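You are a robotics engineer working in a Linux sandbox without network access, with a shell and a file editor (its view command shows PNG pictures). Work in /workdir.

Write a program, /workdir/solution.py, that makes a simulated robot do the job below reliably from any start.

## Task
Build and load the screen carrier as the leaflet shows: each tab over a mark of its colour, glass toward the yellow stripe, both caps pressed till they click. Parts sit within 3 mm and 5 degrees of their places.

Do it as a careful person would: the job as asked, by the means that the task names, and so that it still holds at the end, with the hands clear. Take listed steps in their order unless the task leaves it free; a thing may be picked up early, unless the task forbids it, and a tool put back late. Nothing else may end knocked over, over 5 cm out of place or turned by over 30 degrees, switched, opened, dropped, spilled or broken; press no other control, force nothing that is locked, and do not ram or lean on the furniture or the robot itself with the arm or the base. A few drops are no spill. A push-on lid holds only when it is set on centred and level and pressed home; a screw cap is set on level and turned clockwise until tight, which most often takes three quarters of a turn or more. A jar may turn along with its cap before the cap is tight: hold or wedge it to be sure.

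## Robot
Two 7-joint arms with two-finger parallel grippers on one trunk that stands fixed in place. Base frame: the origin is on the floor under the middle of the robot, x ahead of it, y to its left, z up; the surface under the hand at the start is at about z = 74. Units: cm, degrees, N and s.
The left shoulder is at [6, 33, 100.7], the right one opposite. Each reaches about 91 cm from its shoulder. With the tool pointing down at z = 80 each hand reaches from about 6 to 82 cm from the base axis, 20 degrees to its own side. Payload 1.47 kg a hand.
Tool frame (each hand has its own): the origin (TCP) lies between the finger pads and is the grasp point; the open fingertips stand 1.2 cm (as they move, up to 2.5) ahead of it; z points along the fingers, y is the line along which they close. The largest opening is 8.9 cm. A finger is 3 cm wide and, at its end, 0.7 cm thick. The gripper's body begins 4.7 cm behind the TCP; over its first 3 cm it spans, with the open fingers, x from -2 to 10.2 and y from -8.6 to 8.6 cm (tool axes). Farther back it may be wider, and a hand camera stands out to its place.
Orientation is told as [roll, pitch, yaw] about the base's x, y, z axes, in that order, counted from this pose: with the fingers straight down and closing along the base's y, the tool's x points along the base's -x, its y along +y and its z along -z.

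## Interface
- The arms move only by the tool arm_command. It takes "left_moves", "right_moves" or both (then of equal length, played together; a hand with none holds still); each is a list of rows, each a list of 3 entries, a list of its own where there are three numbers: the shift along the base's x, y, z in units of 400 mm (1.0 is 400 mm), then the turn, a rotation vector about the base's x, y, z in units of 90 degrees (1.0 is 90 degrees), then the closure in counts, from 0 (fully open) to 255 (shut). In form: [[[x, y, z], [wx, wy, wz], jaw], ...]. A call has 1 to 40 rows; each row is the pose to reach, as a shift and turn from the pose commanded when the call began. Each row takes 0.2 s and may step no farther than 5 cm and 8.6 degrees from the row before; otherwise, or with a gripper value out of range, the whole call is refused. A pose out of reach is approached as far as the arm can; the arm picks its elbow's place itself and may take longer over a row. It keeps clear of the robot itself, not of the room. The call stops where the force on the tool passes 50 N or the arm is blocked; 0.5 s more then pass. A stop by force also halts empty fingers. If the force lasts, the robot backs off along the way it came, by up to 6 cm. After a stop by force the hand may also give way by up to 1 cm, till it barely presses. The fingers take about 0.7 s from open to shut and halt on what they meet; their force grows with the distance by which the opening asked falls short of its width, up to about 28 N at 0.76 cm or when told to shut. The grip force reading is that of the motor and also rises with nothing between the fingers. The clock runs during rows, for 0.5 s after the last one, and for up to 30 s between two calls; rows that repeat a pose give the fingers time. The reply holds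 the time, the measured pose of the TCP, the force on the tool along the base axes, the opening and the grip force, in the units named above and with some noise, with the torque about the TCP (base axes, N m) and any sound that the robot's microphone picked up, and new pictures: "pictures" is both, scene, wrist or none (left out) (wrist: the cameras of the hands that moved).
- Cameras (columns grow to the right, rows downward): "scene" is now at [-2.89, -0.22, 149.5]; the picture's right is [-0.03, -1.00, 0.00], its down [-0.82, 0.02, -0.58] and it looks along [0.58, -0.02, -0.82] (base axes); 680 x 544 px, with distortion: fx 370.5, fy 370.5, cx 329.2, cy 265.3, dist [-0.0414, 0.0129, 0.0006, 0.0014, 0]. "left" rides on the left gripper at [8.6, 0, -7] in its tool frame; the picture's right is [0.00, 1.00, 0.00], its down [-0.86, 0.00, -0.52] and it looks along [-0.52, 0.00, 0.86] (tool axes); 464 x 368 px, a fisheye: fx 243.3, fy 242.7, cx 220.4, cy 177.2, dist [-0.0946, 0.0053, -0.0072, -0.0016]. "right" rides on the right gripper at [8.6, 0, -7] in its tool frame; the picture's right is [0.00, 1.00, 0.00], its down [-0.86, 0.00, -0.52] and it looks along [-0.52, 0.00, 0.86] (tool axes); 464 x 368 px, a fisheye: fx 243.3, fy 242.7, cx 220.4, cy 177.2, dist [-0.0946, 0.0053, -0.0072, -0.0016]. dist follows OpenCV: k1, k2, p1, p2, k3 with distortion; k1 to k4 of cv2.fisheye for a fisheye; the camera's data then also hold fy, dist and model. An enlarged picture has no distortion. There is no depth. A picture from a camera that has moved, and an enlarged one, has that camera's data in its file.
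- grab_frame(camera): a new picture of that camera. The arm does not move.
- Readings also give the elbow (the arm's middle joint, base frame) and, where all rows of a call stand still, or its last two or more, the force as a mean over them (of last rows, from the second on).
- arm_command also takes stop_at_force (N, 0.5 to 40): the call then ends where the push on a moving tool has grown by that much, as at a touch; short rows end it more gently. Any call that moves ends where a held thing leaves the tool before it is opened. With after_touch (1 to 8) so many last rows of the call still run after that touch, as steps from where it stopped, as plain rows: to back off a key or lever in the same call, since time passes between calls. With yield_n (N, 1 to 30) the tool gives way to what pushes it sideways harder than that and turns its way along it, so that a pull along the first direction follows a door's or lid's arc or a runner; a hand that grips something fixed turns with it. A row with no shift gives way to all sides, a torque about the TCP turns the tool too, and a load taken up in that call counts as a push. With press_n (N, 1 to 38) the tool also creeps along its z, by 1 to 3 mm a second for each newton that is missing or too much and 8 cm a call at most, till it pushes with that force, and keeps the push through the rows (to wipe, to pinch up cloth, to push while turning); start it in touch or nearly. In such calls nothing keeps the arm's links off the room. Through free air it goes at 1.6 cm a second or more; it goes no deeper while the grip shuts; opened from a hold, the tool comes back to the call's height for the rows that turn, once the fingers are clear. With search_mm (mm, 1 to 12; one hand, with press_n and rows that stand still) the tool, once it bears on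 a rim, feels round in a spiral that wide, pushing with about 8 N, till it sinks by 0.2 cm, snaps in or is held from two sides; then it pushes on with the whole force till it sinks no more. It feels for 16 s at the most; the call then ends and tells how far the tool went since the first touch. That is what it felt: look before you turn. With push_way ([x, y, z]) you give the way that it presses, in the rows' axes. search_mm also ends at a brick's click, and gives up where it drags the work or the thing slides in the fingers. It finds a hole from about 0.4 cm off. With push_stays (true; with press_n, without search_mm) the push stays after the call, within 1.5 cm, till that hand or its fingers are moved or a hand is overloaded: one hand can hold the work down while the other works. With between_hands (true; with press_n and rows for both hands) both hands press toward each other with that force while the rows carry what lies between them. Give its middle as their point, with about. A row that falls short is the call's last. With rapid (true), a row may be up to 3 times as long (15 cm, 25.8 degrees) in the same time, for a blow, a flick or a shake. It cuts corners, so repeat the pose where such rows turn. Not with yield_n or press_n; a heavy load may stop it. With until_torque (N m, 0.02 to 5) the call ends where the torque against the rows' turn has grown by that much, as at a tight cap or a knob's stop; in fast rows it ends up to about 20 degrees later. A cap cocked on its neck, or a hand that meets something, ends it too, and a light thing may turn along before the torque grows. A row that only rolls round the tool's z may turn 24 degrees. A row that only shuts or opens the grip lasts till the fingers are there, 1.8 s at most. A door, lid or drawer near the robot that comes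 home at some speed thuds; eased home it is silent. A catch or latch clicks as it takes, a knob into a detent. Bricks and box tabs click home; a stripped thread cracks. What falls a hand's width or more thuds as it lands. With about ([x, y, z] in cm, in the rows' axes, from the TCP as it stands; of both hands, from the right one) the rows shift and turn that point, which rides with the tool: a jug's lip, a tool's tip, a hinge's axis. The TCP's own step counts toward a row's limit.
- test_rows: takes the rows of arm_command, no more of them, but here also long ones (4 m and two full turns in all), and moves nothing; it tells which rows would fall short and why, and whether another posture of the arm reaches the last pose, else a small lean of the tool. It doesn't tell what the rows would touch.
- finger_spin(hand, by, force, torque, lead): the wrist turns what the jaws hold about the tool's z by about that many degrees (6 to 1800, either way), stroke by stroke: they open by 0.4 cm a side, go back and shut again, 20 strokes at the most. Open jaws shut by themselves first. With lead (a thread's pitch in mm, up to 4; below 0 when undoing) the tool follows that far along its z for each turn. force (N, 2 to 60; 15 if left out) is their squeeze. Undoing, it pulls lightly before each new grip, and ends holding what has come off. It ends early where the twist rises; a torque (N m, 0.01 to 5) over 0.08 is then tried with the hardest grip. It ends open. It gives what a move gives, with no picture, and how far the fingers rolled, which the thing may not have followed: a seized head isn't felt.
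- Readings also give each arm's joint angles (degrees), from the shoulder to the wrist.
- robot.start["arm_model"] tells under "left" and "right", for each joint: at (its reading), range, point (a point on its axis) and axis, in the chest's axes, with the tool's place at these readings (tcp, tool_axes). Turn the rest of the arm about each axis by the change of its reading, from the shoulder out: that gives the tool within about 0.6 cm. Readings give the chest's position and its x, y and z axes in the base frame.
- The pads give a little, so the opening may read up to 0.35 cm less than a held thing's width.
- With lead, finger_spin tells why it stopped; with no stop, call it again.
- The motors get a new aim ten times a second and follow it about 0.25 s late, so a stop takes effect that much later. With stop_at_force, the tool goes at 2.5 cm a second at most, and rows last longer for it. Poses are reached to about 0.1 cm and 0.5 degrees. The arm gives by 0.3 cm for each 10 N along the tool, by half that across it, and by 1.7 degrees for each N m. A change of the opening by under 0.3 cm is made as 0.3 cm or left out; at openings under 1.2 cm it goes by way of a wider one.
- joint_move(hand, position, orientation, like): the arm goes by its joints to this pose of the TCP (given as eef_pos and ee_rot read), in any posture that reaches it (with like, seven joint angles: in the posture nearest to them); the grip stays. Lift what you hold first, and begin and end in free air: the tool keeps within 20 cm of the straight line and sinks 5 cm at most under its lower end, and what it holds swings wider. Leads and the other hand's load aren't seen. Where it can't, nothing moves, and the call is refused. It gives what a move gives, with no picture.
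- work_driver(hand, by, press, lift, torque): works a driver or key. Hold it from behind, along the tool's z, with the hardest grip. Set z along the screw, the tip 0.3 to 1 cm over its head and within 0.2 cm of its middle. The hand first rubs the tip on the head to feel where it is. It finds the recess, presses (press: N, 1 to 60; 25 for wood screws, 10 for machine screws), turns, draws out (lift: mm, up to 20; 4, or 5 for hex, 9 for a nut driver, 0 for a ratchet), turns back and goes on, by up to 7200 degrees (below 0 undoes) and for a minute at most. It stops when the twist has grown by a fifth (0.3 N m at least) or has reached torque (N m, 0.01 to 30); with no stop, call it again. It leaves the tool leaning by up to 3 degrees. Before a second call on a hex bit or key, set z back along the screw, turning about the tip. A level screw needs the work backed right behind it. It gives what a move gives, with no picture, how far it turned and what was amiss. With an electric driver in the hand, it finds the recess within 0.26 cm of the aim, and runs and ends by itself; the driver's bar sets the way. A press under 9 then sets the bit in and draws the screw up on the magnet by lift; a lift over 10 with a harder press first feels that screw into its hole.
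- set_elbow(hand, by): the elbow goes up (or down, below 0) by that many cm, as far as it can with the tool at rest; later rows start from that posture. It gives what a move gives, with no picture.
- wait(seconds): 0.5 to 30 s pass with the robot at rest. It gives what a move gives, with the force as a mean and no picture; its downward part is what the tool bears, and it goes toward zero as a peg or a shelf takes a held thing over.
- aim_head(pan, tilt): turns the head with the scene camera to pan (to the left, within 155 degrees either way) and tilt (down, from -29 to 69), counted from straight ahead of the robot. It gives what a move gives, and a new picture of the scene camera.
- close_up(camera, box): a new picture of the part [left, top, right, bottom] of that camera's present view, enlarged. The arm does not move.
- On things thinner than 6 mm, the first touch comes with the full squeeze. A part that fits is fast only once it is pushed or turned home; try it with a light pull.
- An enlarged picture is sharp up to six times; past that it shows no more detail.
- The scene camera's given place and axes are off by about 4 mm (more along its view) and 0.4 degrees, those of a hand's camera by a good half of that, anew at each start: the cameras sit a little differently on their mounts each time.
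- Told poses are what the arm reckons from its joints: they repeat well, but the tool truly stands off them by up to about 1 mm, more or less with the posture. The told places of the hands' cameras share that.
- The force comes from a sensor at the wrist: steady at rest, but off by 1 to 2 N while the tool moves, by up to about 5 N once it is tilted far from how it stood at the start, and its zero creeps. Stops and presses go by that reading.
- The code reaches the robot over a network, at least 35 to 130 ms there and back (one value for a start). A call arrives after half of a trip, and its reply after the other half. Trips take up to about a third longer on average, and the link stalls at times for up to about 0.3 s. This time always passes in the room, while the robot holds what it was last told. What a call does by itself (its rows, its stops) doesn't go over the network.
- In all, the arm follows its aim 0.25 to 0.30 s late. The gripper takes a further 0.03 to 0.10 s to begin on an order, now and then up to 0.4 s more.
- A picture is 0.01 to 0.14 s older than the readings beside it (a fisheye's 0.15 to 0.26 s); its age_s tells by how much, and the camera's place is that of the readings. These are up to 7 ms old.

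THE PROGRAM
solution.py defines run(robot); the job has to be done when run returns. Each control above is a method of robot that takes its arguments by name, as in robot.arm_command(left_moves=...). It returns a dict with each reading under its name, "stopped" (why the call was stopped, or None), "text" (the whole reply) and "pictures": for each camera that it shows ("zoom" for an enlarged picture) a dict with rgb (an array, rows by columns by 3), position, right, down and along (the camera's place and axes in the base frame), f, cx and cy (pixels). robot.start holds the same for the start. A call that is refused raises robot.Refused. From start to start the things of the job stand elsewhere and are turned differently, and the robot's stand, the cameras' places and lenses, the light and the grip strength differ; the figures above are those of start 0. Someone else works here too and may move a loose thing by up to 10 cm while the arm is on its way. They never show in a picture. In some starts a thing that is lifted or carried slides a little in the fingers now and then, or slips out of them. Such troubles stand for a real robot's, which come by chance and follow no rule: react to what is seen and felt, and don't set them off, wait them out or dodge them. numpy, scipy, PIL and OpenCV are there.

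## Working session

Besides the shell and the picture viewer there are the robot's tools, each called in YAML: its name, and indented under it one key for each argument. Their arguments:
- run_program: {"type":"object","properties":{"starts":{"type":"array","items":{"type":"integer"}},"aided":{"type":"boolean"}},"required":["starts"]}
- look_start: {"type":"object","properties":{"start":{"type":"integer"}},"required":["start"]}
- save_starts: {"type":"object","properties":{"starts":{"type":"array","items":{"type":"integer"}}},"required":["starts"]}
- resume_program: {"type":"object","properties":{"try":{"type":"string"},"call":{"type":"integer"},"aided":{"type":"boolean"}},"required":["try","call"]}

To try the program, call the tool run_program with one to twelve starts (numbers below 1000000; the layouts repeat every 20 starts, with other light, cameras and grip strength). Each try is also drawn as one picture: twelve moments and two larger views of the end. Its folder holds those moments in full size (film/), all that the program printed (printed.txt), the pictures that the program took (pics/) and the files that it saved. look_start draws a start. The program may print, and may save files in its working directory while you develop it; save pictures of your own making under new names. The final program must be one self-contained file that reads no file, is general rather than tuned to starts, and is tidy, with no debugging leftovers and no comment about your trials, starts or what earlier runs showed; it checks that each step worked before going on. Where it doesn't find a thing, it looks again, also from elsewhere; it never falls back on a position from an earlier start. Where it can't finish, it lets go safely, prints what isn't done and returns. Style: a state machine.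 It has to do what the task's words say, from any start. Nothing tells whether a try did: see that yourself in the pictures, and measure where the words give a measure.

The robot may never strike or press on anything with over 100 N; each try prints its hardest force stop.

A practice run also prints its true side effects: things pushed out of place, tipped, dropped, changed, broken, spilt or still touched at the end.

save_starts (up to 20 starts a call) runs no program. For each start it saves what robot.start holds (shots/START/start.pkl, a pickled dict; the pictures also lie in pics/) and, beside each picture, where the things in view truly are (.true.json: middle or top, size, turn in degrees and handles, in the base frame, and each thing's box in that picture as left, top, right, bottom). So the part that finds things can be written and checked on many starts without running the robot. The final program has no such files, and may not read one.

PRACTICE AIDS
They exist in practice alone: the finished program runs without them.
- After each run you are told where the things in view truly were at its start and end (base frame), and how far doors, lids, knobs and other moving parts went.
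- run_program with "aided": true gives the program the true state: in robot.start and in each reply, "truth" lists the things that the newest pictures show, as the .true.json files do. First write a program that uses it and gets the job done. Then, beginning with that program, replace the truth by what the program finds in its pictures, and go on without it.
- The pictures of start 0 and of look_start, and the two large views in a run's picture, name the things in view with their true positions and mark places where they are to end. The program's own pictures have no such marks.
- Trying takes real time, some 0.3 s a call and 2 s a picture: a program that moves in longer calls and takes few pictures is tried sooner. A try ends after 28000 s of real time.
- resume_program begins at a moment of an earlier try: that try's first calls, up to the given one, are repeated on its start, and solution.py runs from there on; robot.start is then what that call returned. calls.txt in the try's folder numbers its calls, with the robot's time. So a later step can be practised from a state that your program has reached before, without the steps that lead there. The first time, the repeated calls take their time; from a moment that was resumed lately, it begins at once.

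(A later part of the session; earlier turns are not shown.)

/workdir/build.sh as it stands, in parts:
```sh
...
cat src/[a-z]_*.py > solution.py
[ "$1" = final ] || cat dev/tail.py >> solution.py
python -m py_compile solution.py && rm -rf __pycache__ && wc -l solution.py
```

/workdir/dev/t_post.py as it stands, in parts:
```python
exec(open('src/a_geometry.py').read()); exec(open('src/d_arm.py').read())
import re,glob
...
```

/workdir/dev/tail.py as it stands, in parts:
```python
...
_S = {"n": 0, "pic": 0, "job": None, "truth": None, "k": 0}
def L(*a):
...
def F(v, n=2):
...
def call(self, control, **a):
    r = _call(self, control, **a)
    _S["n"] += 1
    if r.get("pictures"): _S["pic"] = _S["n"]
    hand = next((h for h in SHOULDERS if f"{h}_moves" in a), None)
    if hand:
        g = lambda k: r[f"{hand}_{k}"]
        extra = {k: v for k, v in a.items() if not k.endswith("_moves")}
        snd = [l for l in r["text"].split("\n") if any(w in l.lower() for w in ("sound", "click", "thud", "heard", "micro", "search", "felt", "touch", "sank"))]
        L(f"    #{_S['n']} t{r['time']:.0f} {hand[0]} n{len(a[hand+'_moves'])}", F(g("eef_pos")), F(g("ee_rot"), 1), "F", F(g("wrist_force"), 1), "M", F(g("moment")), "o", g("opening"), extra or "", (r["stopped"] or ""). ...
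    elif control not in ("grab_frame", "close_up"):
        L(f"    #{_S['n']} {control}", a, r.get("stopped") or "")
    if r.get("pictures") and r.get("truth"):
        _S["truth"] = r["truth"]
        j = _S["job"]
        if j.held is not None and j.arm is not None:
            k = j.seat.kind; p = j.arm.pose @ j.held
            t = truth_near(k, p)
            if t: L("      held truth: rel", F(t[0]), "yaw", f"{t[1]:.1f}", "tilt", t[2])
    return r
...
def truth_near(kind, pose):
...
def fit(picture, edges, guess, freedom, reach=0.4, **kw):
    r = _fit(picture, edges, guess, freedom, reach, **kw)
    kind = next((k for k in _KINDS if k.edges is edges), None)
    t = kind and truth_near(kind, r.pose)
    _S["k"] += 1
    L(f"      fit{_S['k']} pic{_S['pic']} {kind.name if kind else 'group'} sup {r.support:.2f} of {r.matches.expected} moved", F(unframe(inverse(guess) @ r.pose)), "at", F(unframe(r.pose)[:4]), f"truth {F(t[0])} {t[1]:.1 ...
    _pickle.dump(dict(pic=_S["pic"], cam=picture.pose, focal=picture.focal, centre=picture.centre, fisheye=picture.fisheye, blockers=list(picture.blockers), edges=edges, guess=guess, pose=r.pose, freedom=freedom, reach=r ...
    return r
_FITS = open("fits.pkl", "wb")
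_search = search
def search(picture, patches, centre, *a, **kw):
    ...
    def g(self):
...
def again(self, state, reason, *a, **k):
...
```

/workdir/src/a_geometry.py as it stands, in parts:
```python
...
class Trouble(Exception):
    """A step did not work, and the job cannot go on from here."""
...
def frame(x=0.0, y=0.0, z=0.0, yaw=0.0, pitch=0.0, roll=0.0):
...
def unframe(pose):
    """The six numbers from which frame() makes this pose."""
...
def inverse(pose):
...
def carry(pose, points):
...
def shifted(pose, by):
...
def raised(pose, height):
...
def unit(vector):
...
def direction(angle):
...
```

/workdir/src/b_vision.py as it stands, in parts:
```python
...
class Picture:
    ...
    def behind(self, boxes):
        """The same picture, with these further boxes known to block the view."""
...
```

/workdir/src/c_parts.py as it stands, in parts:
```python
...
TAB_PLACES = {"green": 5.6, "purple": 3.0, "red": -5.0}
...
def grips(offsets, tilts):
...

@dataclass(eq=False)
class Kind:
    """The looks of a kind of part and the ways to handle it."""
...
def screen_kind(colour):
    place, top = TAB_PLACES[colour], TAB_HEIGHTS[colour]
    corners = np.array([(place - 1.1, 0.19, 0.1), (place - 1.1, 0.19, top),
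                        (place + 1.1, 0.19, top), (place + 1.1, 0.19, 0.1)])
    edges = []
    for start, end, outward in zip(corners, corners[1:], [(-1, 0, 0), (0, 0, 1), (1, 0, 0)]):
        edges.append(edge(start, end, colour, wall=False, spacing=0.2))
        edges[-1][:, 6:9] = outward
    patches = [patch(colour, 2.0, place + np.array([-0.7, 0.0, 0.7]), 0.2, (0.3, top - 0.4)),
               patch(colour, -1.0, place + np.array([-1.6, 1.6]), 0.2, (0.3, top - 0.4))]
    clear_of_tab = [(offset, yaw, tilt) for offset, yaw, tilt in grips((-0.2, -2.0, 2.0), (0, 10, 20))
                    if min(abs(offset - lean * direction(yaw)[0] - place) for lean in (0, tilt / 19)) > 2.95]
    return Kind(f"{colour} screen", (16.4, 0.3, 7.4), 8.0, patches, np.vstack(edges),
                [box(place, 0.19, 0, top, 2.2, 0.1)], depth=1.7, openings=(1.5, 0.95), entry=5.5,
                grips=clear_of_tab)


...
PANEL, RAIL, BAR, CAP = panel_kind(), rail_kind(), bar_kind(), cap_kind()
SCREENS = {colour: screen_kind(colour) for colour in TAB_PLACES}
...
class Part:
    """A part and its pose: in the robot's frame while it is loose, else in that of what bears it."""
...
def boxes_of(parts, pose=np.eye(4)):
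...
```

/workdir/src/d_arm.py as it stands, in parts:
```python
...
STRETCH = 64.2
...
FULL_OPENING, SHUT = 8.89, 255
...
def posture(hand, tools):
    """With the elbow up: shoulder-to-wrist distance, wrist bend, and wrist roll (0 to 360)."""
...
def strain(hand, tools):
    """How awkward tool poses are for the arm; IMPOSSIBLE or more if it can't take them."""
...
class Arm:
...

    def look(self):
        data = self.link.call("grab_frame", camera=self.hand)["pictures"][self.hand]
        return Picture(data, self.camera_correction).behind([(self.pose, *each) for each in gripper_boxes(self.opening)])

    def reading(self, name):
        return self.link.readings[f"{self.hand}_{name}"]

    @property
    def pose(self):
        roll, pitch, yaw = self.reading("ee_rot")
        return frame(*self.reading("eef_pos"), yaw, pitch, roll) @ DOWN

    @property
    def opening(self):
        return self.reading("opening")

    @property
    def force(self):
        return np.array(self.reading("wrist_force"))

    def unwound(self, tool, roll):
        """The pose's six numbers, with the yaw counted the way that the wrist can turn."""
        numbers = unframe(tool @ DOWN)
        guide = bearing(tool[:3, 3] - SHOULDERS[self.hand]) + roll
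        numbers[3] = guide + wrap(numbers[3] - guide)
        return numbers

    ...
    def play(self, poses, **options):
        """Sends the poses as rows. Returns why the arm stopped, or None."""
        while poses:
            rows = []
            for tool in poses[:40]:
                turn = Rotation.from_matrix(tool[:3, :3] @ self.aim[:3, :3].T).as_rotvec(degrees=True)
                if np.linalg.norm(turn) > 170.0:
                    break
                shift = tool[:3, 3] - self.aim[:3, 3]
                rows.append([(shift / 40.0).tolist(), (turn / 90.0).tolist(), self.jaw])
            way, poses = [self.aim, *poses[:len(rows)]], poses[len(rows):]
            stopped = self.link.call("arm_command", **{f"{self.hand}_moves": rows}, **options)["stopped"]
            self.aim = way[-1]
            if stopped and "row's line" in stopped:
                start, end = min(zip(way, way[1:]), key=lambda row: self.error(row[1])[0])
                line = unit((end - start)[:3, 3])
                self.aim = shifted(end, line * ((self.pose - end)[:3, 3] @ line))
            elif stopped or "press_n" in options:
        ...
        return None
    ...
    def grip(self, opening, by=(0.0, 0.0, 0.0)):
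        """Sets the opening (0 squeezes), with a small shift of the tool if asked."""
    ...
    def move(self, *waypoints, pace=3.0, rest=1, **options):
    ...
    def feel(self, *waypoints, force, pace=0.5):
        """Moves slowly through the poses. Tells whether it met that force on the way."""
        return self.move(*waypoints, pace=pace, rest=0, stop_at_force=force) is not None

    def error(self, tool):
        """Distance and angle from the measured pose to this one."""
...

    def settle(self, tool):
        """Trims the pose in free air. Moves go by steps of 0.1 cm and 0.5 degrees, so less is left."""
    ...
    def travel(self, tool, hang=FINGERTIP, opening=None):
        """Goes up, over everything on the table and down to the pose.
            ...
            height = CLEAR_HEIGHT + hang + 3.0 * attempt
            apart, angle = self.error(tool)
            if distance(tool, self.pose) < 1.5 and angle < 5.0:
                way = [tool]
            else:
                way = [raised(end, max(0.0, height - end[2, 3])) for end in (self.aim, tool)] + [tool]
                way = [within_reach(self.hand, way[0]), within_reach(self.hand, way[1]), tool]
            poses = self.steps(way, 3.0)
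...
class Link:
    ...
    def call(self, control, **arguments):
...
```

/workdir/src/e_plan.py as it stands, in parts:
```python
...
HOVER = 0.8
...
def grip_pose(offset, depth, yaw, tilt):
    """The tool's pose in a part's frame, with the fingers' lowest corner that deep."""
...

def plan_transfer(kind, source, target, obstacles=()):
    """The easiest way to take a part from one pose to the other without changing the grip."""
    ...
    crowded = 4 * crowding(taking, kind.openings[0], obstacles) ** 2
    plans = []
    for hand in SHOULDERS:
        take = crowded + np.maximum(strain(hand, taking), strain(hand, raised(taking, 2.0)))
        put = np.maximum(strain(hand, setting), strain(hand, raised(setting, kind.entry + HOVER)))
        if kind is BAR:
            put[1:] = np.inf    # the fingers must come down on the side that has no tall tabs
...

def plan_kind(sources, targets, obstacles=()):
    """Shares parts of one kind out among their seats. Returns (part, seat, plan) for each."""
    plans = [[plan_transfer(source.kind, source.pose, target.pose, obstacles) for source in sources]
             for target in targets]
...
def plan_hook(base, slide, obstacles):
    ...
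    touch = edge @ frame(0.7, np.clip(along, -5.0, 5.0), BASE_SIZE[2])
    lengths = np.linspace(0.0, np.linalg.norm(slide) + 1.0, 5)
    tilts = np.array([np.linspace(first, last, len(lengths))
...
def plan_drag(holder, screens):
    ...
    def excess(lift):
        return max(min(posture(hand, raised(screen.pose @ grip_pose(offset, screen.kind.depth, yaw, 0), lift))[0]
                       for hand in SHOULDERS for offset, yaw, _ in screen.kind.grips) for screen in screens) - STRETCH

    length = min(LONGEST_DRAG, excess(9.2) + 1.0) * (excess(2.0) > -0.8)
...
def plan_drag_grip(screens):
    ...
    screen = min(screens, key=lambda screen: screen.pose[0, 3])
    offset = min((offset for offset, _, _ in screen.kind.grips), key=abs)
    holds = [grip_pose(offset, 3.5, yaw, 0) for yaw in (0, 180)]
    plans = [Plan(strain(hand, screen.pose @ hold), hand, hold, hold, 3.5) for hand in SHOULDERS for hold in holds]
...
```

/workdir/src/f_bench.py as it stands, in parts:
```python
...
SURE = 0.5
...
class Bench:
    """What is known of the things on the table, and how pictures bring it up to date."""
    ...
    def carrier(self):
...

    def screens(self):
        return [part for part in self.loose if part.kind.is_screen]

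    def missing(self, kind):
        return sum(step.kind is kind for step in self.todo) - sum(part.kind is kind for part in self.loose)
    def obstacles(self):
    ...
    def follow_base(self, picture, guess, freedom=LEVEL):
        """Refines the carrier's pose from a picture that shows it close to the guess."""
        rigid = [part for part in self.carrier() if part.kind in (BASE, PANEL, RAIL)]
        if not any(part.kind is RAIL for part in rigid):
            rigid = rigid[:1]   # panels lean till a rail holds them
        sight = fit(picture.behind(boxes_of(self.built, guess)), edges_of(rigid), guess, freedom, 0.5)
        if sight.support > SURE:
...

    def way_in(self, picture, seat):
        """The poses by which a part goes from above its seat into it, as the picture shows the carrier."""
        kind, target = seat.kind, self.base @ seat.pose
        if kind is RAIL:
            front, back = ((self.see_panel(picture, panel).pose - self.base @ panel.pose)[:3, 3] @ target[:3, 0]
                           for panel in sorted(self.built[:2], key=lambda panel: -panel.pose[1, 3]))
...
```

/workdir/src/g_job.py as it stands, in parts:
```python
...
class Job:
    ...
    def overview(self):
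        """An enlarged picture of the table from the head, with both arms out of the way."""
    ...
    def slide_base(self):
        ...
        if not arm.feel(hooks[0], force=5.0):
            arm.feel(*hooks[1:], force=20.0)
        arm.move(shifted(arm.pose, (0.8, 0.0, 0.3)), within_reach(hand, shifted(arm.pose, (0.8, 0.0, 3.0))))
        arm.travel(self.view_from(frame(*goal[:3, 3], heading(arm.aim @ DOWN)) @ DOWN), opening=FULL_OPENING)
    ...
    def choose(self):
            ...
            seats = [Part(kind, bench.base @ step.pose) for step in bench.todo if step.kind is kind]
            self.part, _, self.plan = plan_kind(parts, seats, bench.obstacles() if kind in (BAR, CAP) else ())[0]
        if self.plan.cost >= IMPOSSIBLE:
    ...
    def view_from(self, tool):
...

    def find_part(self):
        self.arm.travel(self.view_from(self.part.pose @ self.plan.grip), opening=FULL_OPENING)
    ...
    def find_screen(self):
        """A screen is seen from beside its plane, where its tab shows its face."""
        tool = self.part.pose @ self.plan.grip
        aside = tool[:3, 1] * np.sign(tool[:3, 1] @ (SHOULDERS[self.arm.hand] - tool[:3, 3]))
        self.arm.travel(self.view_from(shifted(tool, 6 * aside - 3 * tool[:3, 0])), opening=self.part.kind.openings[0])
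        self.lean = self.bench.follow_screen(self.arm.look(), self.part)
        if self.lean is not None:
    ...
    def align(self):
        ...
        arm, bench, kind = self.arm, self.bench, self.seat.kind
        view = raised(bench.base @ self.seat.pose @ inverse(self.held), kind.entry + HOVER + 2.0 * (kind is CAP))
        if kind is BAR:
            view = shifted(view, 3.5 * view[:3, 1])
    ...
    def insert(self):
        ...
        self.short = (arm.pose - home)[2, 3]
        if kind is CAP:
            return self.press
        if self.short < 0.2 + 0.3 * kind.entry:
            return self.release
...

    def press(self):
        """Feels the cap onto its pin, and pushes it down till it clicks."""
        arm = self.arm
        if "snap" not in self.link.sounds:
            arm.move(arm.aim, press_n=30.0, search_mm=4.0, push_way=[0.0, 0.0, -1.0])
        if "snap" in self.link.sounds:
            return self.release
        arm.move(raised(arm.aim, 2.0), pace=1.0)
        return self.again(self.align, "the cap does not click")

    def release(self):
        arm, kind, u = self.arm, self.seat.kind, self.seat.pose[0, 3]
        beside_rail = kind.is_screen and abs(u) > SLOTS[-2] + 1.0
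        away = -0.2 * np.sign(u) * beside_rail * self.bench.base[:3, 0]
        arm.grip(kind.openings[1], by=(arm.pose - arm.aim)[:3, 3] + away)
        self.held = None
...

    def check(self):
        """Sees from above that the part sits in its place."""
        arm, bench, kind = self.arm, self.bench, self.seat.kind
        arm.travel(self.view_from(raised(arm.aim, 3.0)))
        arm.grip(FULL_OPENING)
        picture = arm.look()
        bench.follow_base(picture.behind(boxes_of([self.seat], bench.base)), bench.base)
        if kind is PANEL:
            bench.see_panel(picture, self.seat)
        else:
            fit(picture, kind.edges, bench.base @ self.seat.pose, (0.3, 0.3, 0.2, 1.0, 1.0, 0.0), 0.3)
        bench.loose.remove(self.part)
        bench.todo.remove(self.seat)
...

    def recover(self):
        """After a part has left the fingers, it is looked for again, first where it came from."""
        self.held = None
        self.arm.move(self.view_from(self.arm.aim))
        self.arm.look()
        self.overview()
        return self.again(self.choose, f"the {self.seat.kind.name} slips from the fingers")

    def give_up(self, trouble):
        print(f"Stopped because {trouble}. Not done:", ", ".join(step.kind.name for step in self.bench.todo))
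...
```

resume_program:
  try: "016_start3"
  call: 225

```text
start 3: the program ran to its end; ended at 413 s after 2 calls; force stops 0; side effects: carrier keeper is still touched; picture: runs/017_start3/film.png
truly, at the start (base frame, cm): carrier base middle [58.3, -10.0, 74.8], turned -90.0 degrees; ribbed side panel middle [57.7, 16.5, 77.8], turned -95.0 degrees; notched cross rail middle [57.1, 9.2, 77.3], turned -5.0 degrees; ribbed side panel middle [57.4, 12.7, 77.8], turned -95.0 degrees; notched cross rail middle [56.8, 5.4, 77.3], turned -5.0 degrees; keeper bar middle [69.8, 27.5, 74.5], turned 110.0 degrees; green-tabbed screen middle [63.3, -31.3, 78.9], turned -89.0 degrees; green-tabbed screen middle [54.6, -31.4, 78.9], turned -89.0 degrees; green-tabbed screen middle [69.1, -31.2, 78.9], turned 91.0 degrees; purple-tabbed screen middle [51.7, -31.4, 79.0], turned -89.0 degrees; purple-tabbed screen middle [60.4, -31.3, 79.0], turned 91.0 degrees; red-tabbed screen middle [57.5, -31.4, 79.1], turned -89.0 degrees; red-tabbed screen middle [66.2, -31.2, 79.1], turned -89.0 degrees; locking cap middle [73.0, -44.5, 74.8], turned -30.0 degrees; locking cap middle [44.6, -40.3, 74.8], turned 100.0 degrees; slotted panel holder middle [57.2, 11.1, 74.7], turned -95.0 degrees
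truly, at the end (base frame, cm): carrier base middle [58.3, -10.0, 74.8], turned -90.0 degrees; ribbed side panel middle [58.4, -1.6, 77.9], turned -90.0 degrees; notched cross rail middle [67.8, -10.0, 82.6], turned -90.0 degrees; ribbed side panel middle [58.4, -18.3, 77.9], turned 90.0 degrees; notched cross rail middle [49.0, -10.0, 82.6], turned 90.0 degrees; keeper bar middle [58.5, -6.6, 86.7], turned -89.0 degrees; green-tabbed screen middle [53.6, -10.0, 79.9], turned -90.0 degrees; green-tabbed screen middle [56.0, -10.0, 79.9], turned -90.0 degrees; green-tabbed screen middle [51.2, -10.0, 79.9], turned -90.0 degrees; purple-tabbed screen middle [60.8, -10.1, 80.0], turned -90.0 degrees; purple-tabbed screen middle [58.4, -10.0, 80.0], turned -90.0 degrees; red-tabbed screen middle [65.5, -10.1, 80.1], turned -90.0 degrees; red-tabbed screen middle [63.2, -9.9, 80.1], turned -90.0 degrees; locking cap middle [73.0, -44.5, 74.8], turned -30.0 degrees; locking cap middle [44.6, -40.3, 74.8], turned 100.0 degrees; slotted panel holder middle [57.2, 11.1, 74.7], turned -95.0 degrees
[175.1, -70.0, -94.8, 75.0, -69.3, 90.9, -110.0] [34.0, 30.1, 110.31] [35.97, -57.01, 101.98]
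{'at': [35.31, -8.86, 5.12, 113.25, 0.83, 75.4, -139.93], 'range': [[-175.0, 175.0], [-116.0, 118.0], [-175.0, 175.0], [-3.0, 181.0], [-175.0, 175.0], [-95.0, 178.0], [-175.0, 175.0]], 'point': [[6.0, 33.0, 0.0], [6.0, 33.0, 0.0], [2.32, 35.61, 28.95], [6.26, 32.24, 29.76], [33.02, 9.52, 28.73], [33.02, 9.52, 28.73], [38.85, 4.59, 19.05]], 'axis': [[0.0, 0.0, -1.0], [0.578, 0.816, 0.0], [0.1257, -0.089, -0.9881], [0.6476, 0.7618, 0.0137], [-0.7401, 0.6247, 0.2491], [0.6449, 0.7642, -0.0003], [-0.0021, 0.0022, 1.0]], 'slides': [False, False, False, False, False, False, False], 'tcp': [38.88, 4.56, 4.07], 'tool_axes': [[-1.0, 0.0016, -0.0021], [0.0016, 1.0, -0.0022], [0.0021, -0.0022, -1.0]]}
left hand would fall short: row 1, 2, 3 (row 1: joint 1 at its end (1 is at the shoulder); short by 0.8 cm and 0.0 degrees; another posture of the arm reaches the last pose)
time: 413.2
left_eef_pos: [55.44, -6.65, 88.82]
left_ee_rot: [0.0, 0.2, 0.7]
left_wrist_force: [-0.2, -0.1, -0.4]
left_moment: [0.01, 0.01, 0.0]
left_opening: 2.41
left_grasp_force: 28.3
left_joint angles: [175.4, -73.3, -90.7, 74.3, -73.6, 93.9, -109.1]
left_elbow: [34.39, 29.99, 109.0]
left hand out of reach, approached as far as the arm can: row 1 (row 1: joint 1 at its end (1 is at the shoulder); short by 0.8 cm and 0.0 degrees)
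right_eef_pos: [35.98, -57.0, 101.98]
right_ee_rot: [-0.3, 0.1, 139.9]
right_wrist_force: [0.0, -0.5, 0.1]
right_moment: [0.08, 0.0, 0.0]
right_opening: 8.88
right None
```

```bash
cd /workdir && python - <<'E'
def sub(f,a,b,n=1):
    s=open(f).read(); assert s.count(a)>=1,(f,a); open(f,'w').write(s.replace(a,b,n))
def between(f,a,b,new):
    s=open(f).read(); i=s.index(a); j=s.index(b,i) if b else len(s); open(f,'w').write(s[:i]+new+s[j:])
# --- arm: shortfall and posture
sub('src/d_arm.py','''            stopped = self.link.call("arm_command", **{f"{self.hand}_moves": rows}, **options)["stopped"]
            self.aim = way[-1]
''','''            reply = self.link.call("arm_command", **{f"{self.hand}_moves": rows}, **options)
            self.aim, stopped = way[-1], reply["stopped"]
            if not stopped and "out of reach" in reply["text"] and not self.is_at(self.aim):
                stopped = "out of reach"
''')
sub('src/d_arm.py','''    def settle(self, tool):''','''    def is_at(self, tool):
        apart, angle = self.error(tool)
        return apart < 0.5 and angle < 2.0

    def settle(self, tool):''')
sub('src/d_arm.py','''            apart, angle = self.error(tool)
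            if apart < 0.5 and angle < 2.0:
                return
            self.aim = self.pose
            if stopped and attempt and "force" not in stopped:
''','''            if self.is_at(tool) and (attempt or not self.twisted):
                return
            self.aim = self.pose
            if self.twisted or attempt and stopped == "out of reach":
''')
sub('src/d_arm.py','''    def unwound(self, tool, roll):''','''    @property
    def twisted(self):
        """Whether the shoulder has turned so far that it will soon be at its end."""
        return max(np.abs(self.reading("joint angles"))[[0, 2]]) > 140.0

    def unwound(self, tool, roll):''')
# --- tabs
sub('src/c_parts.py','''    clear_of_tab = [(offset, yaw, tilt) for offset, yaw, tilt in grips((-0.2, -2.0, 2.0), (0, 10, 20))
                    if min(abs(offset - lean * direction(yaw)[0] - place) for lean in (0, tilt / 19)) > 2.95]
''','')
sub('src/c_parts.py','grips=clear_of_tab)','grips=grips((0.0, -0.3, 0.3, -2.0, 2.0), (0, 10, 20)))')
sub('src/e_plan.py','''@dataclass
class Plan:''','''def tab_clash(tools, screens):
    """For each tool pose, how far the fingers would get into the margin beside a screen's tab."""
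    worst = np.zeros(tools.shape[:-2])
    for screen, depth in itertools.product(screens, (0.8, -0.7)):
        x, y, _ = np.moveaxis(carry(inverse(screen.pose), tools[..., :3, 3] + depth * tools[..., :3, 2]), -1, 0)
        worst = np.maximum(worst, (3.1 - np.abs(x - screen.kind.tab)) * (np.abs(y) < 3.6))
    return worst


@dataclass
class Plan:''')
sub('src/e_plan.py','def plan_transfer(kind, source, target, obstacles=()):','def plan_transfer(kind, source, target, obstacles=(), screens=()):')
sub('src/e_plan.py','''    plans = []
    for hand in SHOULDERS:
        take = crowded + np''','''    screens = [*screens, Part(kind, source)] if kind.is_screen else []
    plans = []
    for hand in SHOULDERS:
        take = crowded + 10 * tab_clash(taking, screens) ** 2 + np''')
sub('src/e_plan.py','''        put = np.maximum(strain(hand, setting), strain(hand, raised(setting, kind.entry + HOVER)))
''','''        put = 10 * tab_clash(setting, screens) ** 2 + np.maximum(
            strain(hand, setting), strain(hand, raised(setting, kind.entry + HOVER)))
''')
sub('src/e_plan.py','def plan_kind(sources, targets, obstacles=()):','def plan_kind(sources, targets, obstacles=(), screens=()):')
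sub('src/e_plan.py','target.pose, obstacles) for source','target.pose, obstacles, screens) for source')
sub('src/e_plan.py','''        return max(min(posture(hand, raised(screen.pose @ grip_pose(offset, screen.kind.depth, yaw, 0), lift))[0]
                       for hand in SHOULDERS for offset, yaw, _ in screen.kind.grips) for screen in screens) - STRETCH
''','''        return max(min(posture(hand, raised(screen.pose @ grip_pose(0.0, screen.kind.depth, 0, 0), lift))[0]
                       for hand in SHOULDERS) for screen in screens) - STRETCH
''')
sub('src/e_plan.py','''    offset = min((offset for offset, _, _ in screen.kind.grips), key=abs)
    holds = [grip_pose(offset, 3.5, yaw, 0) for yaw in (0, 180)]''','''    holds = [grip_pose(0.0, 3.5, yaw, 0) for yaw in (0, 180)]''')
sub('src/c_parts.py','''    @property
    def headings(self):''','''    @property
    def tab(self):
        """Where along a screen its tab stands."""
        return TAB_PLACES[self.name.split()[0]]

    @property
    def headings(self):''')
sub('src/f_bench.py','''    def missing(self, kind):''','''    def standing_screens(self):
        """Those in the holder and those in the carrier."""
        return self.screens() + [Part(part.kind, self.base @ part.pose) for part in self.built if part.kind.is_screen]

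    def missing(self, kind):''')
sub('src/g_job.py','''            self.part, _, self.plan = plan_kind(parts, seats, bench.obstacles() if kind in (BAR, CAP) else ())[0]''','''            obstacles = bench.obstacles() if kind in (BAR, CAP) else ()
            self.part, _, self.plan = plan_kind(parts, seats, obstacles, bench.standing_screens())[0]''')
# --- hook strokes
sub('src/g_job.py','''            arm.feel(*hooks[1:], force=20.0)
''','''            slack = -1.3 * unit(self.slide)
            arm.feel(*(pose for hook in hooks[1:] for pose in (hook, shifted(hook, slack))), force=20.0)
''')
sub('src/e_plan.py','lengths = np.linspace(0.0, np.linalg.norm(slide) + 1.0, 5)','lengths = np.linspace(0.0, np.linalg.norm(slide) + 1.0, int(np.linalg.norm(slide) / 1.5) + 2)')
# --- rail view
sub('src/f_bench.py','        if kind is RAIL:\n            front','        if kind is RAIL and self.panels_lean:\n            front')
sub('src/f_bench.py','''        if not any(part.kind is RAIL for part in rigid):
            rigid = rigid[:1]   # panels lean till a rail holds them
''','''        rigid = rigid[:1] if self.panels_lean else rigid
''')
sub('src/f_bench.py','''    def screens(self):''','''    @property
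    def panels_lean(self):
        """They do so in their grooves till a rail holds them."""
        return not any(part.kind is RAIL for part in self.built)

    def screens(self):''')
sub('src/g_job.py','''        view = raised(bench.base @ self.seat.pose @ inverse(self.held), kind.entry + HOVER + 2.0 * (kind is CAP))
''','''        height = kind.entry + HOVER + {CAP: 2.0, RAIL: 5.0 * bench.panels_lean}.get(kind, 0.0)
        view = raised(bench.base @ self.seat.pose @ inverse(self.held), height)
''')
sub('src/g_job.py','''        if kind is CAP:
            return self.press
''','''        if kind is CAP and self.short < 2.0:
            return self.press
''')
between('src/g_job.py','    def press(self)','    def release(self)','''    def press(self):
        """Feels the cap onto its pin if it has landed on the rim, and pushes it down till it clicks."""
        arm = self.arm
        if self.short > 0.4:
            arm.move(arm.aim, press_n=10.0, search_mm=4.0, push_way=[0.0, 0.0, -1.0])
        for _ in range(8):
            if "snap" in self.link.sounds or arm.force[2] > 42.0 or arm.move(raised(arm.aim, -0.5), pace=0.25, rest=0):
                break
        arm.move(raised(arm.aim, (arm.pose - arm.aim)[2, 3]), pace=0.5, rest=0)
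        if "snap" in self.link.sounds:
            return self.release
        arm.move(raised(arm.aim, 2.0), pace=1.0)
        return self.again(self.align, "the cap does not click")

''')
between('src/g_job.py','    def check(self)','        bench.loose.remove(self.part)','''    def check(self):
        """Sees from above that the part sits in its place."""
        arm, bench, kind = self.arm, self.bench, self.seat.kind
        view = raised(arm.aim, 3.0)
        arm.travel(self.view_from(self.beside(view) if kind.is_screen else view))
        arm.grip(FULL_OPENING)
        if not bench.sits(arm.look(), self.seat):
            print("DOUBT", kind.name)
''')
sub('src/g_job.py','''        tool = self.part.pose @ self.plan.grip
        aside = tool[:3, 1] * np.sign(tool[:3, 1] @ (SHOULDERS[self.arm.hand] - tool[:3, 3]))
        self.arm.travel(self.view_from(shifted(tool, 6 * aside - 3 * tool[:3, 0])), opening=self.part.kind.openings[0])
''','''        view = self.view_from(self.beside(self.part.pose @ self.plan.grip))
        self.arm.travel(view, opening=self.part.kind.openings[0])
''')
sub('src/g_job.py','''    def find_part(self):''','''    def beside(self, tool):
        """A screen is seen from beside its plane, where its tab shows its face."""
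        aside = tool[:3, 1] * np.sign(tool[:3, 1] @ (SHOULDERS[self.arm.hand] - tool[:3, 3]))
        return shifted(tool, 6 * aside - 3 * tool[:3, 0])

    def find_part(self):''')
sub('src/g_job.py','''        """A screen is seen from beside its plane, where its tab shows its face."""
        view =''','''        view =''')
sub('src/f_bench.py','''    def way_in(self''','''    def sits(self, picture, seat):
        """Whether the picture shows the part down in its seat."""
        self.follow_base(picture.behind(boxes_of([seat], self.base)), self.base)
        picture, target = picture.behind(boxes_of(self.built, self.base)), self.base @ seat.pose
        if seat.kind is PANEL:
            target = self.see_panel(picture, seat).pose
        sight = fit(picture, seat.kind.edges, target, (0.2, 0.1, 0.3, 0.3, 1.0, 0.0), 0.4)
        _, _, height, _, pitch, _ = unframe(inverse(target) @ sight.pose)
        return sight.support > SURE and abs(height) < 0.4 and abs(pitch) < 2.5

    def way_in(self''')
between('src/g_job.py','    def recover(self)','    def give_up','''    def recover(self):
        """After a part has left the fingers, it is looked for again, first where it came from."""
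        self.held = None
        self.arm.travel(self.view_from(self.arm.aim), opening=FULL_OPENING)
        self.arm.look()
        self.overview()
        raise Trouble(f"the {self.seat.kind.name} slips from the fingers")

''')
# --- logging
sub('dev/tail.py','''"o", g("opening"), extra''','''"o", g("opening"), ("J" + F(g("joint angles"), 0)) if len(a[hand+'_moves']) > 9 or "out of reach" in r["text"] else "", "OOR" * ("out of reach" in r["text"]), extra''')
sub('dev/tail.py','''    kind = next((k for k in _KINDS if k.edges is edges), None)
    t = kind and''','''    if _S.get("quiet"): return r
    kind = next((k for k in _KINDS if k.edges is edges), None)
    t = kind and''')
sub('dev/tail.py','''_search = search''','''_see_load = see_load
def see_load(picture, kind, tool, held):
    _S["quiet"] = True; r = _see_load(picture, kind, tool, held); _S["quiet"] = False
    t = truth_near(kind, tool @ r)
    L("      load moved", F(unframe(inverse(held) @ r)), f"truth {F(t[0])} {t[1]:.1f} tilt {t[2]}" if t else "")
    return r
_see_panel = Bench.see_panel
def see_panel(self, picture, seat):
    _S["quiet"] = True; r = _see_panel(self, picture, seat); _S["quiet"] = False
    t = truth_near(PANEL, r.pose)
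    L(f"      panel sup {r.support:.2f} of {r.matches.expected} off", F(unframe(inverse(self.base @ seat.pose) @ r.pose)[:2]), f"truth {F(t[0])} tilt {t[2]}" if t else "")
    return r
Bench.see_panel = see_panel
_search = search''')
E
./build.sh; python - <<'E'
import sys; sys.path.insert(0,'/workdir/dev')
from mod import *
for k in SCREENS.values():
    p=plan_transfer(k,frame(60,-25,82,90),frame(55,0,83,90),(),[Part(SCREENS['purple'],frame(62.9,-25,82,270)),Part(SCREENS['purple'],frame(57.1,-25,82,90))]); print(k.name,round(p.cost,2),unframe(p.grip@DOWN).round(1))
E
```

```text
1600 solution.py
green screen 0.1 [0.  0.  0.8 0.  0.  0. ]
purple screen 0.1 [0.  0.  0.8 0.  0.  0. ]
red screen 0.1 [0.  0.  0.8 0.  0.  0. ]
```

run_program:
  starts: [10,3,4,7,12,16]
  aided: true

```text
start 10: the program ran to its end; ended at 345 s after 181 calls; force stops 0; side effects: none; picture: runs/018_start10/film.png
truly, at the start (base frame, cm): carrier base middle [68.7, 2.7, 74.8], turned -83.0 degrees; ribbed side panel middle [70.4, 29.5, 77.8], turned -91.0 degrees; notched cross rail middle [70.2, 22.2, 77.3], turned -1.0 degrees; ribbed side panel middle [70.3, 25.7, 77.8], turned -91.0 degrees; notched cross rail middle [70.2, 18.4, 77.3], turned -1.0 degrees; keeper bar middle [64.6, 41.9, 74.5], turned 95.0 degrees; green-tabbed screen middle [73.8, -22.2, 78.9], turned -82.0 degrees; green-tabbed screen middle [65.2, -23.4, 78.9], turned -82.0 degrees; green-tabbed screen middle [79.6, -21.4, 78.9], turned 98.0 degrees; purple-tabbed screen middle [62.3, -23.8, 79.0], turned -82.0 degrees; purple-tabbed screen middle [70.9, -22.6, 79.0], turned 98.0 degrees; red-tabbed screen middle [68.1, -23.0, 79.1], turned -82.0 degrees; red-tabbed screen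 middle [76.7, -21.8, 79.1], turned -82.0 degrees; locking cap middle [53.1, -20.0, 74.8], turned -131.0 degrees; locking cap middle [64.2, -45.6, 74.8], turned 26.0 degrees; slotted panel holder middle [70.3, 24.1, 74.7], turned -91.0 degrees
truly, at the end (base frame, cm): carrier base middle [59.0, 1.8, 74.8], turned -83.0 degrees; ribbed side panel middle [57.9, 10.0, 77.9], turned -83.0 degrees; notched cross rail middle [68.3, 2.9, 82.6], turned 97.0 degrees; ribbed side panel middle [60.0, -6.5, 77.9], turned 97.0 degrees; notched cross rail middle [49.7, 0.6, 82.6], turned 97.0 degrees; keeper bar middle [64.6, 41.9, 74.5], turned 95.0 degrees; green-tabbed screen middle [70.3, -22.7, 78.9], turned -82.0 degrees; green-tabbed screen middle [61.3, -24.0, 78.9], turned -82.0 degrees; green-tabbed screen middle [76.0, -21.9, 78.9], turned 98.0 degrees; purple-tabbed screen middle [58.5, -24.4, 79.0], turned -82.0 degrees; purple-tabbed screen middle [67.4, -23.1, 79.0], turned 98.0 degrees; red-tabbed screen middle [64.5, -23.5, 79.1], turned -82.0 degrees; red-tabbed screen middle [66.1, 2.7, 80.1], turned -83.0 degrees; locking cap middle [53.1, -20.0, 74.8], turned -131.0 degrees; locking cap middle [64.2, -45.6, 74.8], turned 26.0 degrees
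again: 0 the base does not come nearer
again: 5 the red screen is not where it was seen
again: 5 the red screen is not where it was seen
again: 5 the red screen is not where it was seen
again: 5 the red screen is not where it was seen
again: 5 the red screen is not where it was seen
Stopped because the red screen is not where it was seen. Not done: red screen, purple screen, purple screen, green screen, green screen, green screen, keeper bar, cap, cap

start 3: the program ran to its end; ended at 402 s after 220 calls; force stops 0; side effects: none; picture: runs/018_start3/film.png
truly, at the start (base frame, cm): carrier base middle [58.3, -10.0, 74.8], turned -90.0 degrees; ribbed side panel middle [57.7, 16.5, 77.8], turned -95.0 degrees; notched cross rail middle [57.1, 9.2, 77.3], turned -5.0 degrees; ribbed side panel middle [57.4, 12.7, 77.8], turned -95.0 degrees; notched cross rail middle [56.8, 5.4, 77.3], turned -5.0 degrees; keeper bar middle [69.8, 27.5, 74.5], turned 110.0 degrees; green-tabbed screen middle [63.3, -31.3, 78.9], turned -89.0 degrees; green-tabbed screen middle [54.6, -31.4, 78.9], turned -89.0 degrees; green-tabbed screen middle [69.1, -31.2, 78.9], turned 91.0 degrees; purple-tabbed screen middle [51.7, -31.4, 79.0], turned -89.0 degrees; purple-tabbed screen middle [60.4, -31.3, 79.0], turned 91.0 degrees; red-tabbed screen middle [57.5, -31.4, 79.1], turned -89.0 degrees; red-tabbed screen middle [66.2, -31.2, 79.1], turned -89.0 degrees; locking cap middle [73.0, -44.5, 74.8], turned -30.0 degrees; locking cap middle [44.6, -40.3, 74.8], turned 100.0 degrees; slotted panel holder middle [57.2, 11.1, 74.7], turned -95.0 degrees
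truly, at the end (base frame, cm): carrier base middle [58.3, -10.0, 74.8], turned -90.0 degrees; ribbed side panel middle [58.4, -1.6, 77.9], turned -90.0 degrees; notched cross rail middle [67.8, -10.0, 82.6], turned -90.0 degrees; ribbed side panel middle [58.4, -18.3, 77.9], turned 90.0 degrees; notched cross rail middle [49.0, -10.0, 82.6], turned 90.0 degrees; keeper bar middle [69.8, 27.5, 74.5], turned 110.0 degrees; green-tabbed screen middle [53.6, -10.1, 79.9], turned -90.0 degrees; green-tabbed screen middle [56.0, -10.1, 79.9], turned -90.0 degrees; green-tabbed screen middle [61.7, -20.4, 78.3], turned -1.0 degrees; purple-tabbed screen middle [60.8, -10.1, 80.0], turned -90.0 degrees; purple-tabbed screen middle [58.4, -9.9, 80.0], turned -90.0 degrees; red-tabbed screen middle [63.2, -9.9, 80.1], turned -90.0 degrees; red-tabbed screen middle [65.6, -10.0, 80.1], turned -90.0 degrees; locking cap middle [73.0, -44.5, 74.8], turned -30.0 degrees; locking cap middle [44.6, -40.3, 74.8], turned 100.0 degrees; slotted screen holder middle [60.4, -31.3, 75.1], turned -89.0 degrees
again: 5 the red screen does not go in
Stopped because the green screen slips from the fingers. Not done: green screen, keeper bar, cap, cap

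start 4: the program ran to its end; ended at 579 s after 332 calls; force stops 0; side effects: none; picture: runs/018_start4/film.png
truly, at the start (base frame, cm): carrier base middle [56.5, -5.2, 74.8], turned -75.0 degrees; ribbed side panel middle [62.9, 25.6, 77.8], turned -93.0 degrees; notched cross rail middle [62.6, 18.3, 77.3], turned -3.0 degrees; ribbed side panel middle [62.7, 21.8, 77.8], turned -93.0 degrees; notched cross rail middle [62.4, 14.5, 77.3], turned -3.0 degrees; keeper bar middle [60.9, 41.3, 74.5], turned -97.0 degrees; green-tabbed screen middle [64.0, -32.8, 78.9], turned -85.0 degrees; green-tabbed screen middle [55.4, -33.6, 78.9], turned -85.0 degrees; green-tabbed screen middle [69.8, -32.3, 78.9], turned 95.0 degrees; purple-tabbed screen middle [52.5, -33.8, 79.0], turned -85.0 degrees; purple-tabbed screen middle [61.2, -33.1, 79.0], turned 95.0 degrees; red-tabbed screen middle [58.3, -33.3, 79.1], turned -85.0 degrees; red-tabbed screen middle [66.9, -32.5, 79.1], turned -85.0 degrees; locking cap middle [40.6, -45.7, 74.8], turned 116.0 degrees; locking cap middle [39.8, -26.5, 74.8], turned 18.0 degrees; slotted panel holder middle [62.7, 20.2, 74.7], turned -93.0 degrees
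truly, at the end (base frame, cm): carrier base middle [56.5, -5.2, 74.8], turned -75.0 degrees; ribbed side panel middle [54.3, 2.8, 77.9], turned -75.0 degrees; notched cross rail middle [47.4, -7.8, 82.6], turned -75.0 degrees; ribbed side panel middle [58.6, -13.3, 77.9], turned 105.0 degrees; notched cross rail middle [65.6, -2.8, 82.6], turned 105.0 degrees; keeper bar middle [56.6, -5.3, 83.7], turned 106.0 degrees; green-tabbed screen middle [51.9, -6.6, 79.9], turned -75.0 degrees; green-tabbed screen middle [54.2, -6.0, 79.9], turned -75.0 degrees; green-tabbed screen middle [49.5, -7.2, 79.9], turned -75.0 degrees; purple-tabbed screen middle [58.8, -4.7, 80.0], turned -75.0 degrees; purple-tabbed screen middle [56.5, -5.3, 80.0], turned -75.0 degrees; red-tabbed screen middle [61.1, -4.1, 80.1], turned -75.0 degrees; red-tabbed screen middle [63.4, -3.5, 80.1], turned -75.0 degrees; locking cap middle [65.6, -2.8, 85.1], turned 162.0 degrees; locking cap middle [47.4, -7.8, 85.1], turned 34.0 degrees; slotted screen holder middle [61.2, -33.1, 75.1], turned -85.0 degrees
again: 2 the cross rail does not go in
DOUBT cross rail
again: 3 the cross rail does not go in
again: 3 the cross rail does not go in
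again: 5 the red screen does not go in
again: 5 the red screen does not go in
again: 5 the red screen does not go in
again: 10 the green screen does not go in
again: 10 the green screen does not go in
The carrier is built and loaded.

start 7: the program ran to its end; ended at 549 s after 318 calls; force stops 0; side effects: none; picture: runs/018_start7/film.png
truly, at the start (base frame, cm): carrier base middle [60.4, 9.3, 74.8], turned -2.0 degrees; ribbed side panel middle [62.9, 37.5, 77.8], turned -81.0 degrees; notched cross rail middle [64.1, 30.4, 77.3], turned 9.0 degrees; ribbed side panel middle [63.6, 33.8, 77.8], turned -81.0 degrees; notched cross rail middle [64.8, 26.6, 77.3], turned 9.0 degrees; keeper bar middle [73.9, 52.0, 74.5], turned 61.0 degrees; green-tabbed screen middle [72.6, -14.6, 78.9], turned -91.0 degrees; green-tabbed screen middle [63.9, -14.4, 78.9], turned -91.0 degrees; green-tabbed screen middle [78.4, -14.7, 78.9], turned 89.0 degrees; purple-tabbed screen middle [61.0, -14.4, 79.0], turned -91.0 degrees; purple-tabbed screen middle [69.7, -14.6, 79.0], turned 89.0 degrees; red-tabbed screen middle [66.8, -14.5, 79.1], turned -91.0 degrees; red-tabbed screen middle [75.5, -14.7, 79.1], turned -91.0 degrees; locking cap middle [80.3, -28.7, 74.8], turned -55.0 degrees; slotted panel holder middle [63.8, 32.2, 74.7], turned -81.0 degrees; slotted screen holder middle [69.7, -14.6, 75.1], turned -91.0 degrees
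truly, at the end (base frame, cm): carrier base middle [60.5, 9.3, 74.8], turned -2.0 degrees; ribbed side panel middle [52.2, 9.6, 77.9], turned -2.0 degrees; notched cross rail middle [60.3, -0.2, 82.6], turned -2.0 degrees; ribbed side panel middle [68.8, 9.0, 77.9], turned 178.0 degrees; notched cross rail middle [60.9, 18.6, 82.6], turned -2.0 degrees; keeper bar middle [60.7, 9.2, 83.7], turned 178.0 degrees; green-tabbed screen middle [60.4, 4.5, 79.9], turned -2.0 degrees; green-tabbed screen middle [60.5, 6.8, 79.9], turned -2.0 degrees; green-tabbed screen middle [60.3, 2.1, 79.9], turned -2.0 degrees; purple-tabbed screen middle [60.6, 11.6, 80.0], turned -2.0 degrees; purple-tabbed screen middle [60.6, 9.3, 80.0], turned -2.0 degrees; red-tabbed screen middle [60.8, 16.4, 80.1], turned -2.0 degrees; red-tabbed screen middle [60.7, 14.0, 80.1], turned -2.0 degrees; locking cap middle [60.3, -0.2, 85.1], turned 172.0 degrees; locking cap middle [60.9, 18.6, 85.1], turned 3.0 degrees
again: 0 the side panel does not go in
again: 0 the side panel does not go in
again: 0 the side panel does not go in
The carrier is built and loaded.

start 12: the program ran to its end; ended at 359 s after 190 calls; force stops 0; side effects: none; picture: runs/018_start12/film.png
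truly, at the start (base frame, cm): carrier base middle [65.4, 11.5, 74.8], turned 171.0 degrees; ribbed side panel middle [71.5, 41.5, 77.8], turned -92.0 degrees; notched cross rail middle [71.3, 34.2, 77.3], turned -2.0 degrees; ribbed side panel middle [71.4, 37.7, 77.8], turned -92.0 degrees; notched cross rail middle [71.2, 30.4, 77.3], turned -2.0 degrees; keeper bar middle [66.1, 56.9, 74.5], turned -31.0 degrees; green-tabbed screen middle [72.0, -15.6, 78.9], turned -99.0 degrees; green-tabbed screen middle [63.4, -14.2, 78.9], turned -99.0 degrees; green-tabbed screen middle [77.7, -16.5, 78.9], turned 81.0 degrees; purple-tabbed screen middle [60.5, -13.7, 79.0], turned -99.0 degrees; purple-tabbed screen middle [69.1, -15.1, 79.0], turned 81.0 degrees; red-tabbed screen middle [66.2, -14.7, 79.1], turned -99.0 degrees; red-tabbed screen middle [74.8, -16.0, 79.1], turned -99.0 degrees; locking cap middle [87.5, -15.6, 74.8], turned 68.0 degrees; locking cap middle [66.2, -29.4, 74.8], turned 106.0 degrees; slotted panel holder middle [71.4, 36.1, 74.7], turned -92.0 degrees
truly, at the end (base frame, cm): carrier base middle [59.0, 11.6, 74.8], turned 171.0 degrees; ribbed side panel middle [67.3, 10.3, 77.9], turned 171.0 degrees; notched cross rail middle [57.5, 2.3, 82.6], turned -9.0 degrees; ribbed side panel middle [50.8, 12.9, 77.9], turned -9.0 degrees; notched cross rail middle [60.5, 20.9, 82.6], turned -9.0 degrees; keeper bar middle [66.1, 56.9, 74.5], turned -31.0 degrees; green-tabbed screen middle [67.9, -15.0, 78.9], turned -100.0 degrees; green-tabbed screen middle [59.3, -13.5, 78.9], turned -100.0 degrees; green-tabbed screen middle [73.6, -16.0, 78.9], turned 80.0 degrees; purple-tabbed screen middle [58.6, 9.2, 80.0], turned 171.0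 degrees; purple-tabbed screen middle [62.3, -13.9, 79.1], turned 80.0 degrees; red-tabbed screen middle [58.3, 6.9, 80.1], turned 171.0 degrees; red-tabbed screen middle [57.9, 4.5, 80.1], turned 171.0 degrees; locking cap middle [87.5, -15.6, 74.8], turned 68.0 degrees; locking cap middle [66.2, -29.4, 74.8], turned 106.0 degrees
again: 0 the side panel does not go in
Stopped because the purple screen slips from the fingers. Not done: purple screen, green screen, green screen, green screen, keeper bar, cap, cap

start 16: the program ran to its end; ended at 547 s after 289 calls; force stops 0; side effects: none; picture: runs/018_start16/film.png
truly, at the start (base frame, cm): carrier base middle [70.3, -6.6, 74.8], turned 93.0 degrees; ribbed side panel middle [62.5, 21.1, 77.8], turned -99.0 degrees; notched cross rail middle [61.4, 13.9, 77.3], turned -9.0 degrees; ribbed side panel middle [61.9, 17.3, 77.8], turned -99.0 degrees; notched cross rail middle [60.8, 10.1, 77.3], turned -9.0 degrees; keeper bar middle [73.6, 29.6, 74.5], turned 89.0 degrees; green-tabbed screen middle [64.0, -29.5, 78.9], turned -86.0 degrees; green-tabbed screen middle [55.3, -30.1, 78.9], turned -86.0 degrees; green-tabbed screen middle [69.7, -29.1, 78.9], turned 94.0 degrees; purple-tabbed screen middle [52.4, -30.3, 79.0], turned -86.0 degrees; purple-tabbed screen middle [61.1, -29.7, 79.0], turned 94.0 degrees; red-tabbed screen middle [58.2, -29.9, 79.1], turned -86.0 degrees; red-tabbed screen middle [66.9, -29.3, 79.1], turned -86.0 degrees; locking cap middle [70.9, -44.6, 74.8], turned 162.0 degrees; locking cap middle [91.6, -39.2, 74.8], turned 37.0 degrees
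truly, at the end (base frame, cm): carrier base middle [58.8, -6.8, 74.8], turned 93.0 degrees; ribbed side panel middle [59.3, -15.2, 77.9], turned 93.0 degrees; notched cross rail middle [49.5, -7.3, 82.6], turned -87.0 degrees; ribbed side panel middle [58.4, 1.5, 77.9], turned -87.0 degrees; notched cross rail middle [68.3, -6.4, 82.6], turned 93.0 degrees; keeper bar middle [58.9, -6.9, 83.7], turned 93.0 degrees; green-tabbed screen middle [63.7, -6.6, 79.9], turned 93.0 degrees; green-tabbed screen middle [61.3, -6.8, 79.9], turned 93.0 degrees; green-tabbed screen middle [66.1, -6.5, 79.9], turned 93.0 degrees; purple-tabbed screen middle [56.4, -7.0, 80.0], turned 93.0 degrees; purple-tabbed screen middle [58.8, -6.9, 80.0], turned 93.0 degrees; red-tabbed screen middle [54.1, -7.1, 80.1], turned 93.0 degrees; red-tabbed screen middle [51.6, -7.3, 80.1], turned 93.0 degrees; locking cap middle [49.5, -7.3, 85.1], turned -60.0 degrees; locking cap middle [68.3, -6.4, 85.1], turned 116.0 degrees
The carrier is built and loaded.
```

```bash
cd /workdir && for r in 018_start3 018_start12; do grep -B5 -A1 "left the tool" runs/$r/log.txt | sed 's/M \[[^]]*\]//; s/stop_at_force/saf/' | cut -c1-200 | tail -6; grep -E "grab_frame|close_up" runs/$r/calls.txt | tail -4 | tr '\n' ' '; done; python dev/held.py 018 | grep -E "SLIP|cap|screen"
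```

```text
    #210 t388 r n6 [69.20 -31.25 82.76] [-0.1 0.0 -88.8] F [-0.1 0.1 0.2]  o 1.48   {'saf': 6.0}  
    #211 t389 r n2 [69.20 -31.25 82.78] [-0.1 0.0 -88.8] F [-0.2 0.0 0.3]  o 0.29     
    #212 t390 r n3 [69.17 -31.24 84.75] [-0.1 0.0 -88.8] F [0.0 0.0 -0.1]  o 0.29     
align green screen step 10
    #213 t394 r n25 [59.66 -20.00 94.80] [0.0 0.1 174.4] F [-0.3 -0.1 0.1]  o 0.0 J[-8 18 25 99 -8 65 25]   row 17 (right hand): the held thing left the tool; the commanded pose  ['heard: thud']
recover green screen step 10
215 395.9 s grab_frame 218 401.5 s close_up 219 401.6 s close_up 220 401.7 s close_up     #179 t346 r n6 [65.38 -14.28 82.75] [0.2 -0.1 -100.1] F [0.3 -0.4 -0.3]  o 1.52   {'saf': 6.0}  
    #180 t347 r n2 [65.13 -14.28 82.87] [0.9 0.0 -100.1] F [3.7 -1.2 0.3]  o 0.27     
    #181 t348 r n3 [64.88 -14.20 84.73] [0.2 -0.1 -100.1] F [-0.1 -0.4 -0.5]  o 0.27     
align purple screen step 7
    #182 t350 r n20 [64.67 -13.22 94.81] [-0.1 -0.1 -97.0] F [-0.2 -0.1 -0.2]  o 0.0 J[19 31 -0 78 0 71 -64]   row 5 (right hand): the held thing left the tool; the commanded pose i 
recover purple screen step 7
184 352.0 s grab_frame 187 358.3 s close_up 188 358.4 s close_up 189 358.5 s close_up SLIP 018_start10 side panel [-0.09, -0.03, -0.49, -0.2, 0.0] ['0.0', '0.0', '-0.7', '0.0', '0.0', '0.0']
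SLIP 018_start16 cross rail [0.0, -0.02, -1.12, -0.3, 3.0] ['1.0', '0.0', '0.3', '180.0', '0.0', '0.0']
SLIP 018_start16 purple screen [0.07, -0.06, -0.72, 0.2, 1.0] ['-0.3', '0.0', '0.8', '0.0', '0.0', '0.0']
SLIP 018_start3 side panel [0.01, 0.03, -0.54, -0.1, 0.0] ['0.0', '0.0', '-0.7', '180.0', '0.0', '0.0']
SLIP 018_start3 green screen [-0.12, 0.06, -0.59, -0.5, 0.0] ['0.0', '0.0', '0.8', '0.0', '0.0', '0.0']
SLIP 018_start4 purple screen [-0.02, -0.01, -0.6, -0.0, 1.0] ['-0.3', '0.0', '0.8', '0.0', '0.0', '0.0']
SLIP 018_start4 cap [-0.05, 0.17, -0.25, -32.3, 6.0] ['0.3', '0.6', '1.3', '60.0', '15.0', '-0.0']
('cap', 0) 6 median [ 0.08  0.06 -0.02] sd [0.09 0.07 0.1 ]
('green screen', 0) 11 median [-0.07 -0.02  0.  ] sd [0.12 0.05 0.18]
('purple screen', 0) 9 median [-0.08 -0.02  0.  ] sd [0.09 0.05 0.28]
('red screen', 0) 6 median [0.02 0.02 0.02] sd [0.11 0.04 0.04]
('red screen', 1) 5 median [ 0.09 -0.02  0.03] sd [0.11 0.02 0.04]
```

```bash
cd /workdir && python dev/pic.py 018_start3 215,018_start12:184 2 640
```

```text
(no output)
```

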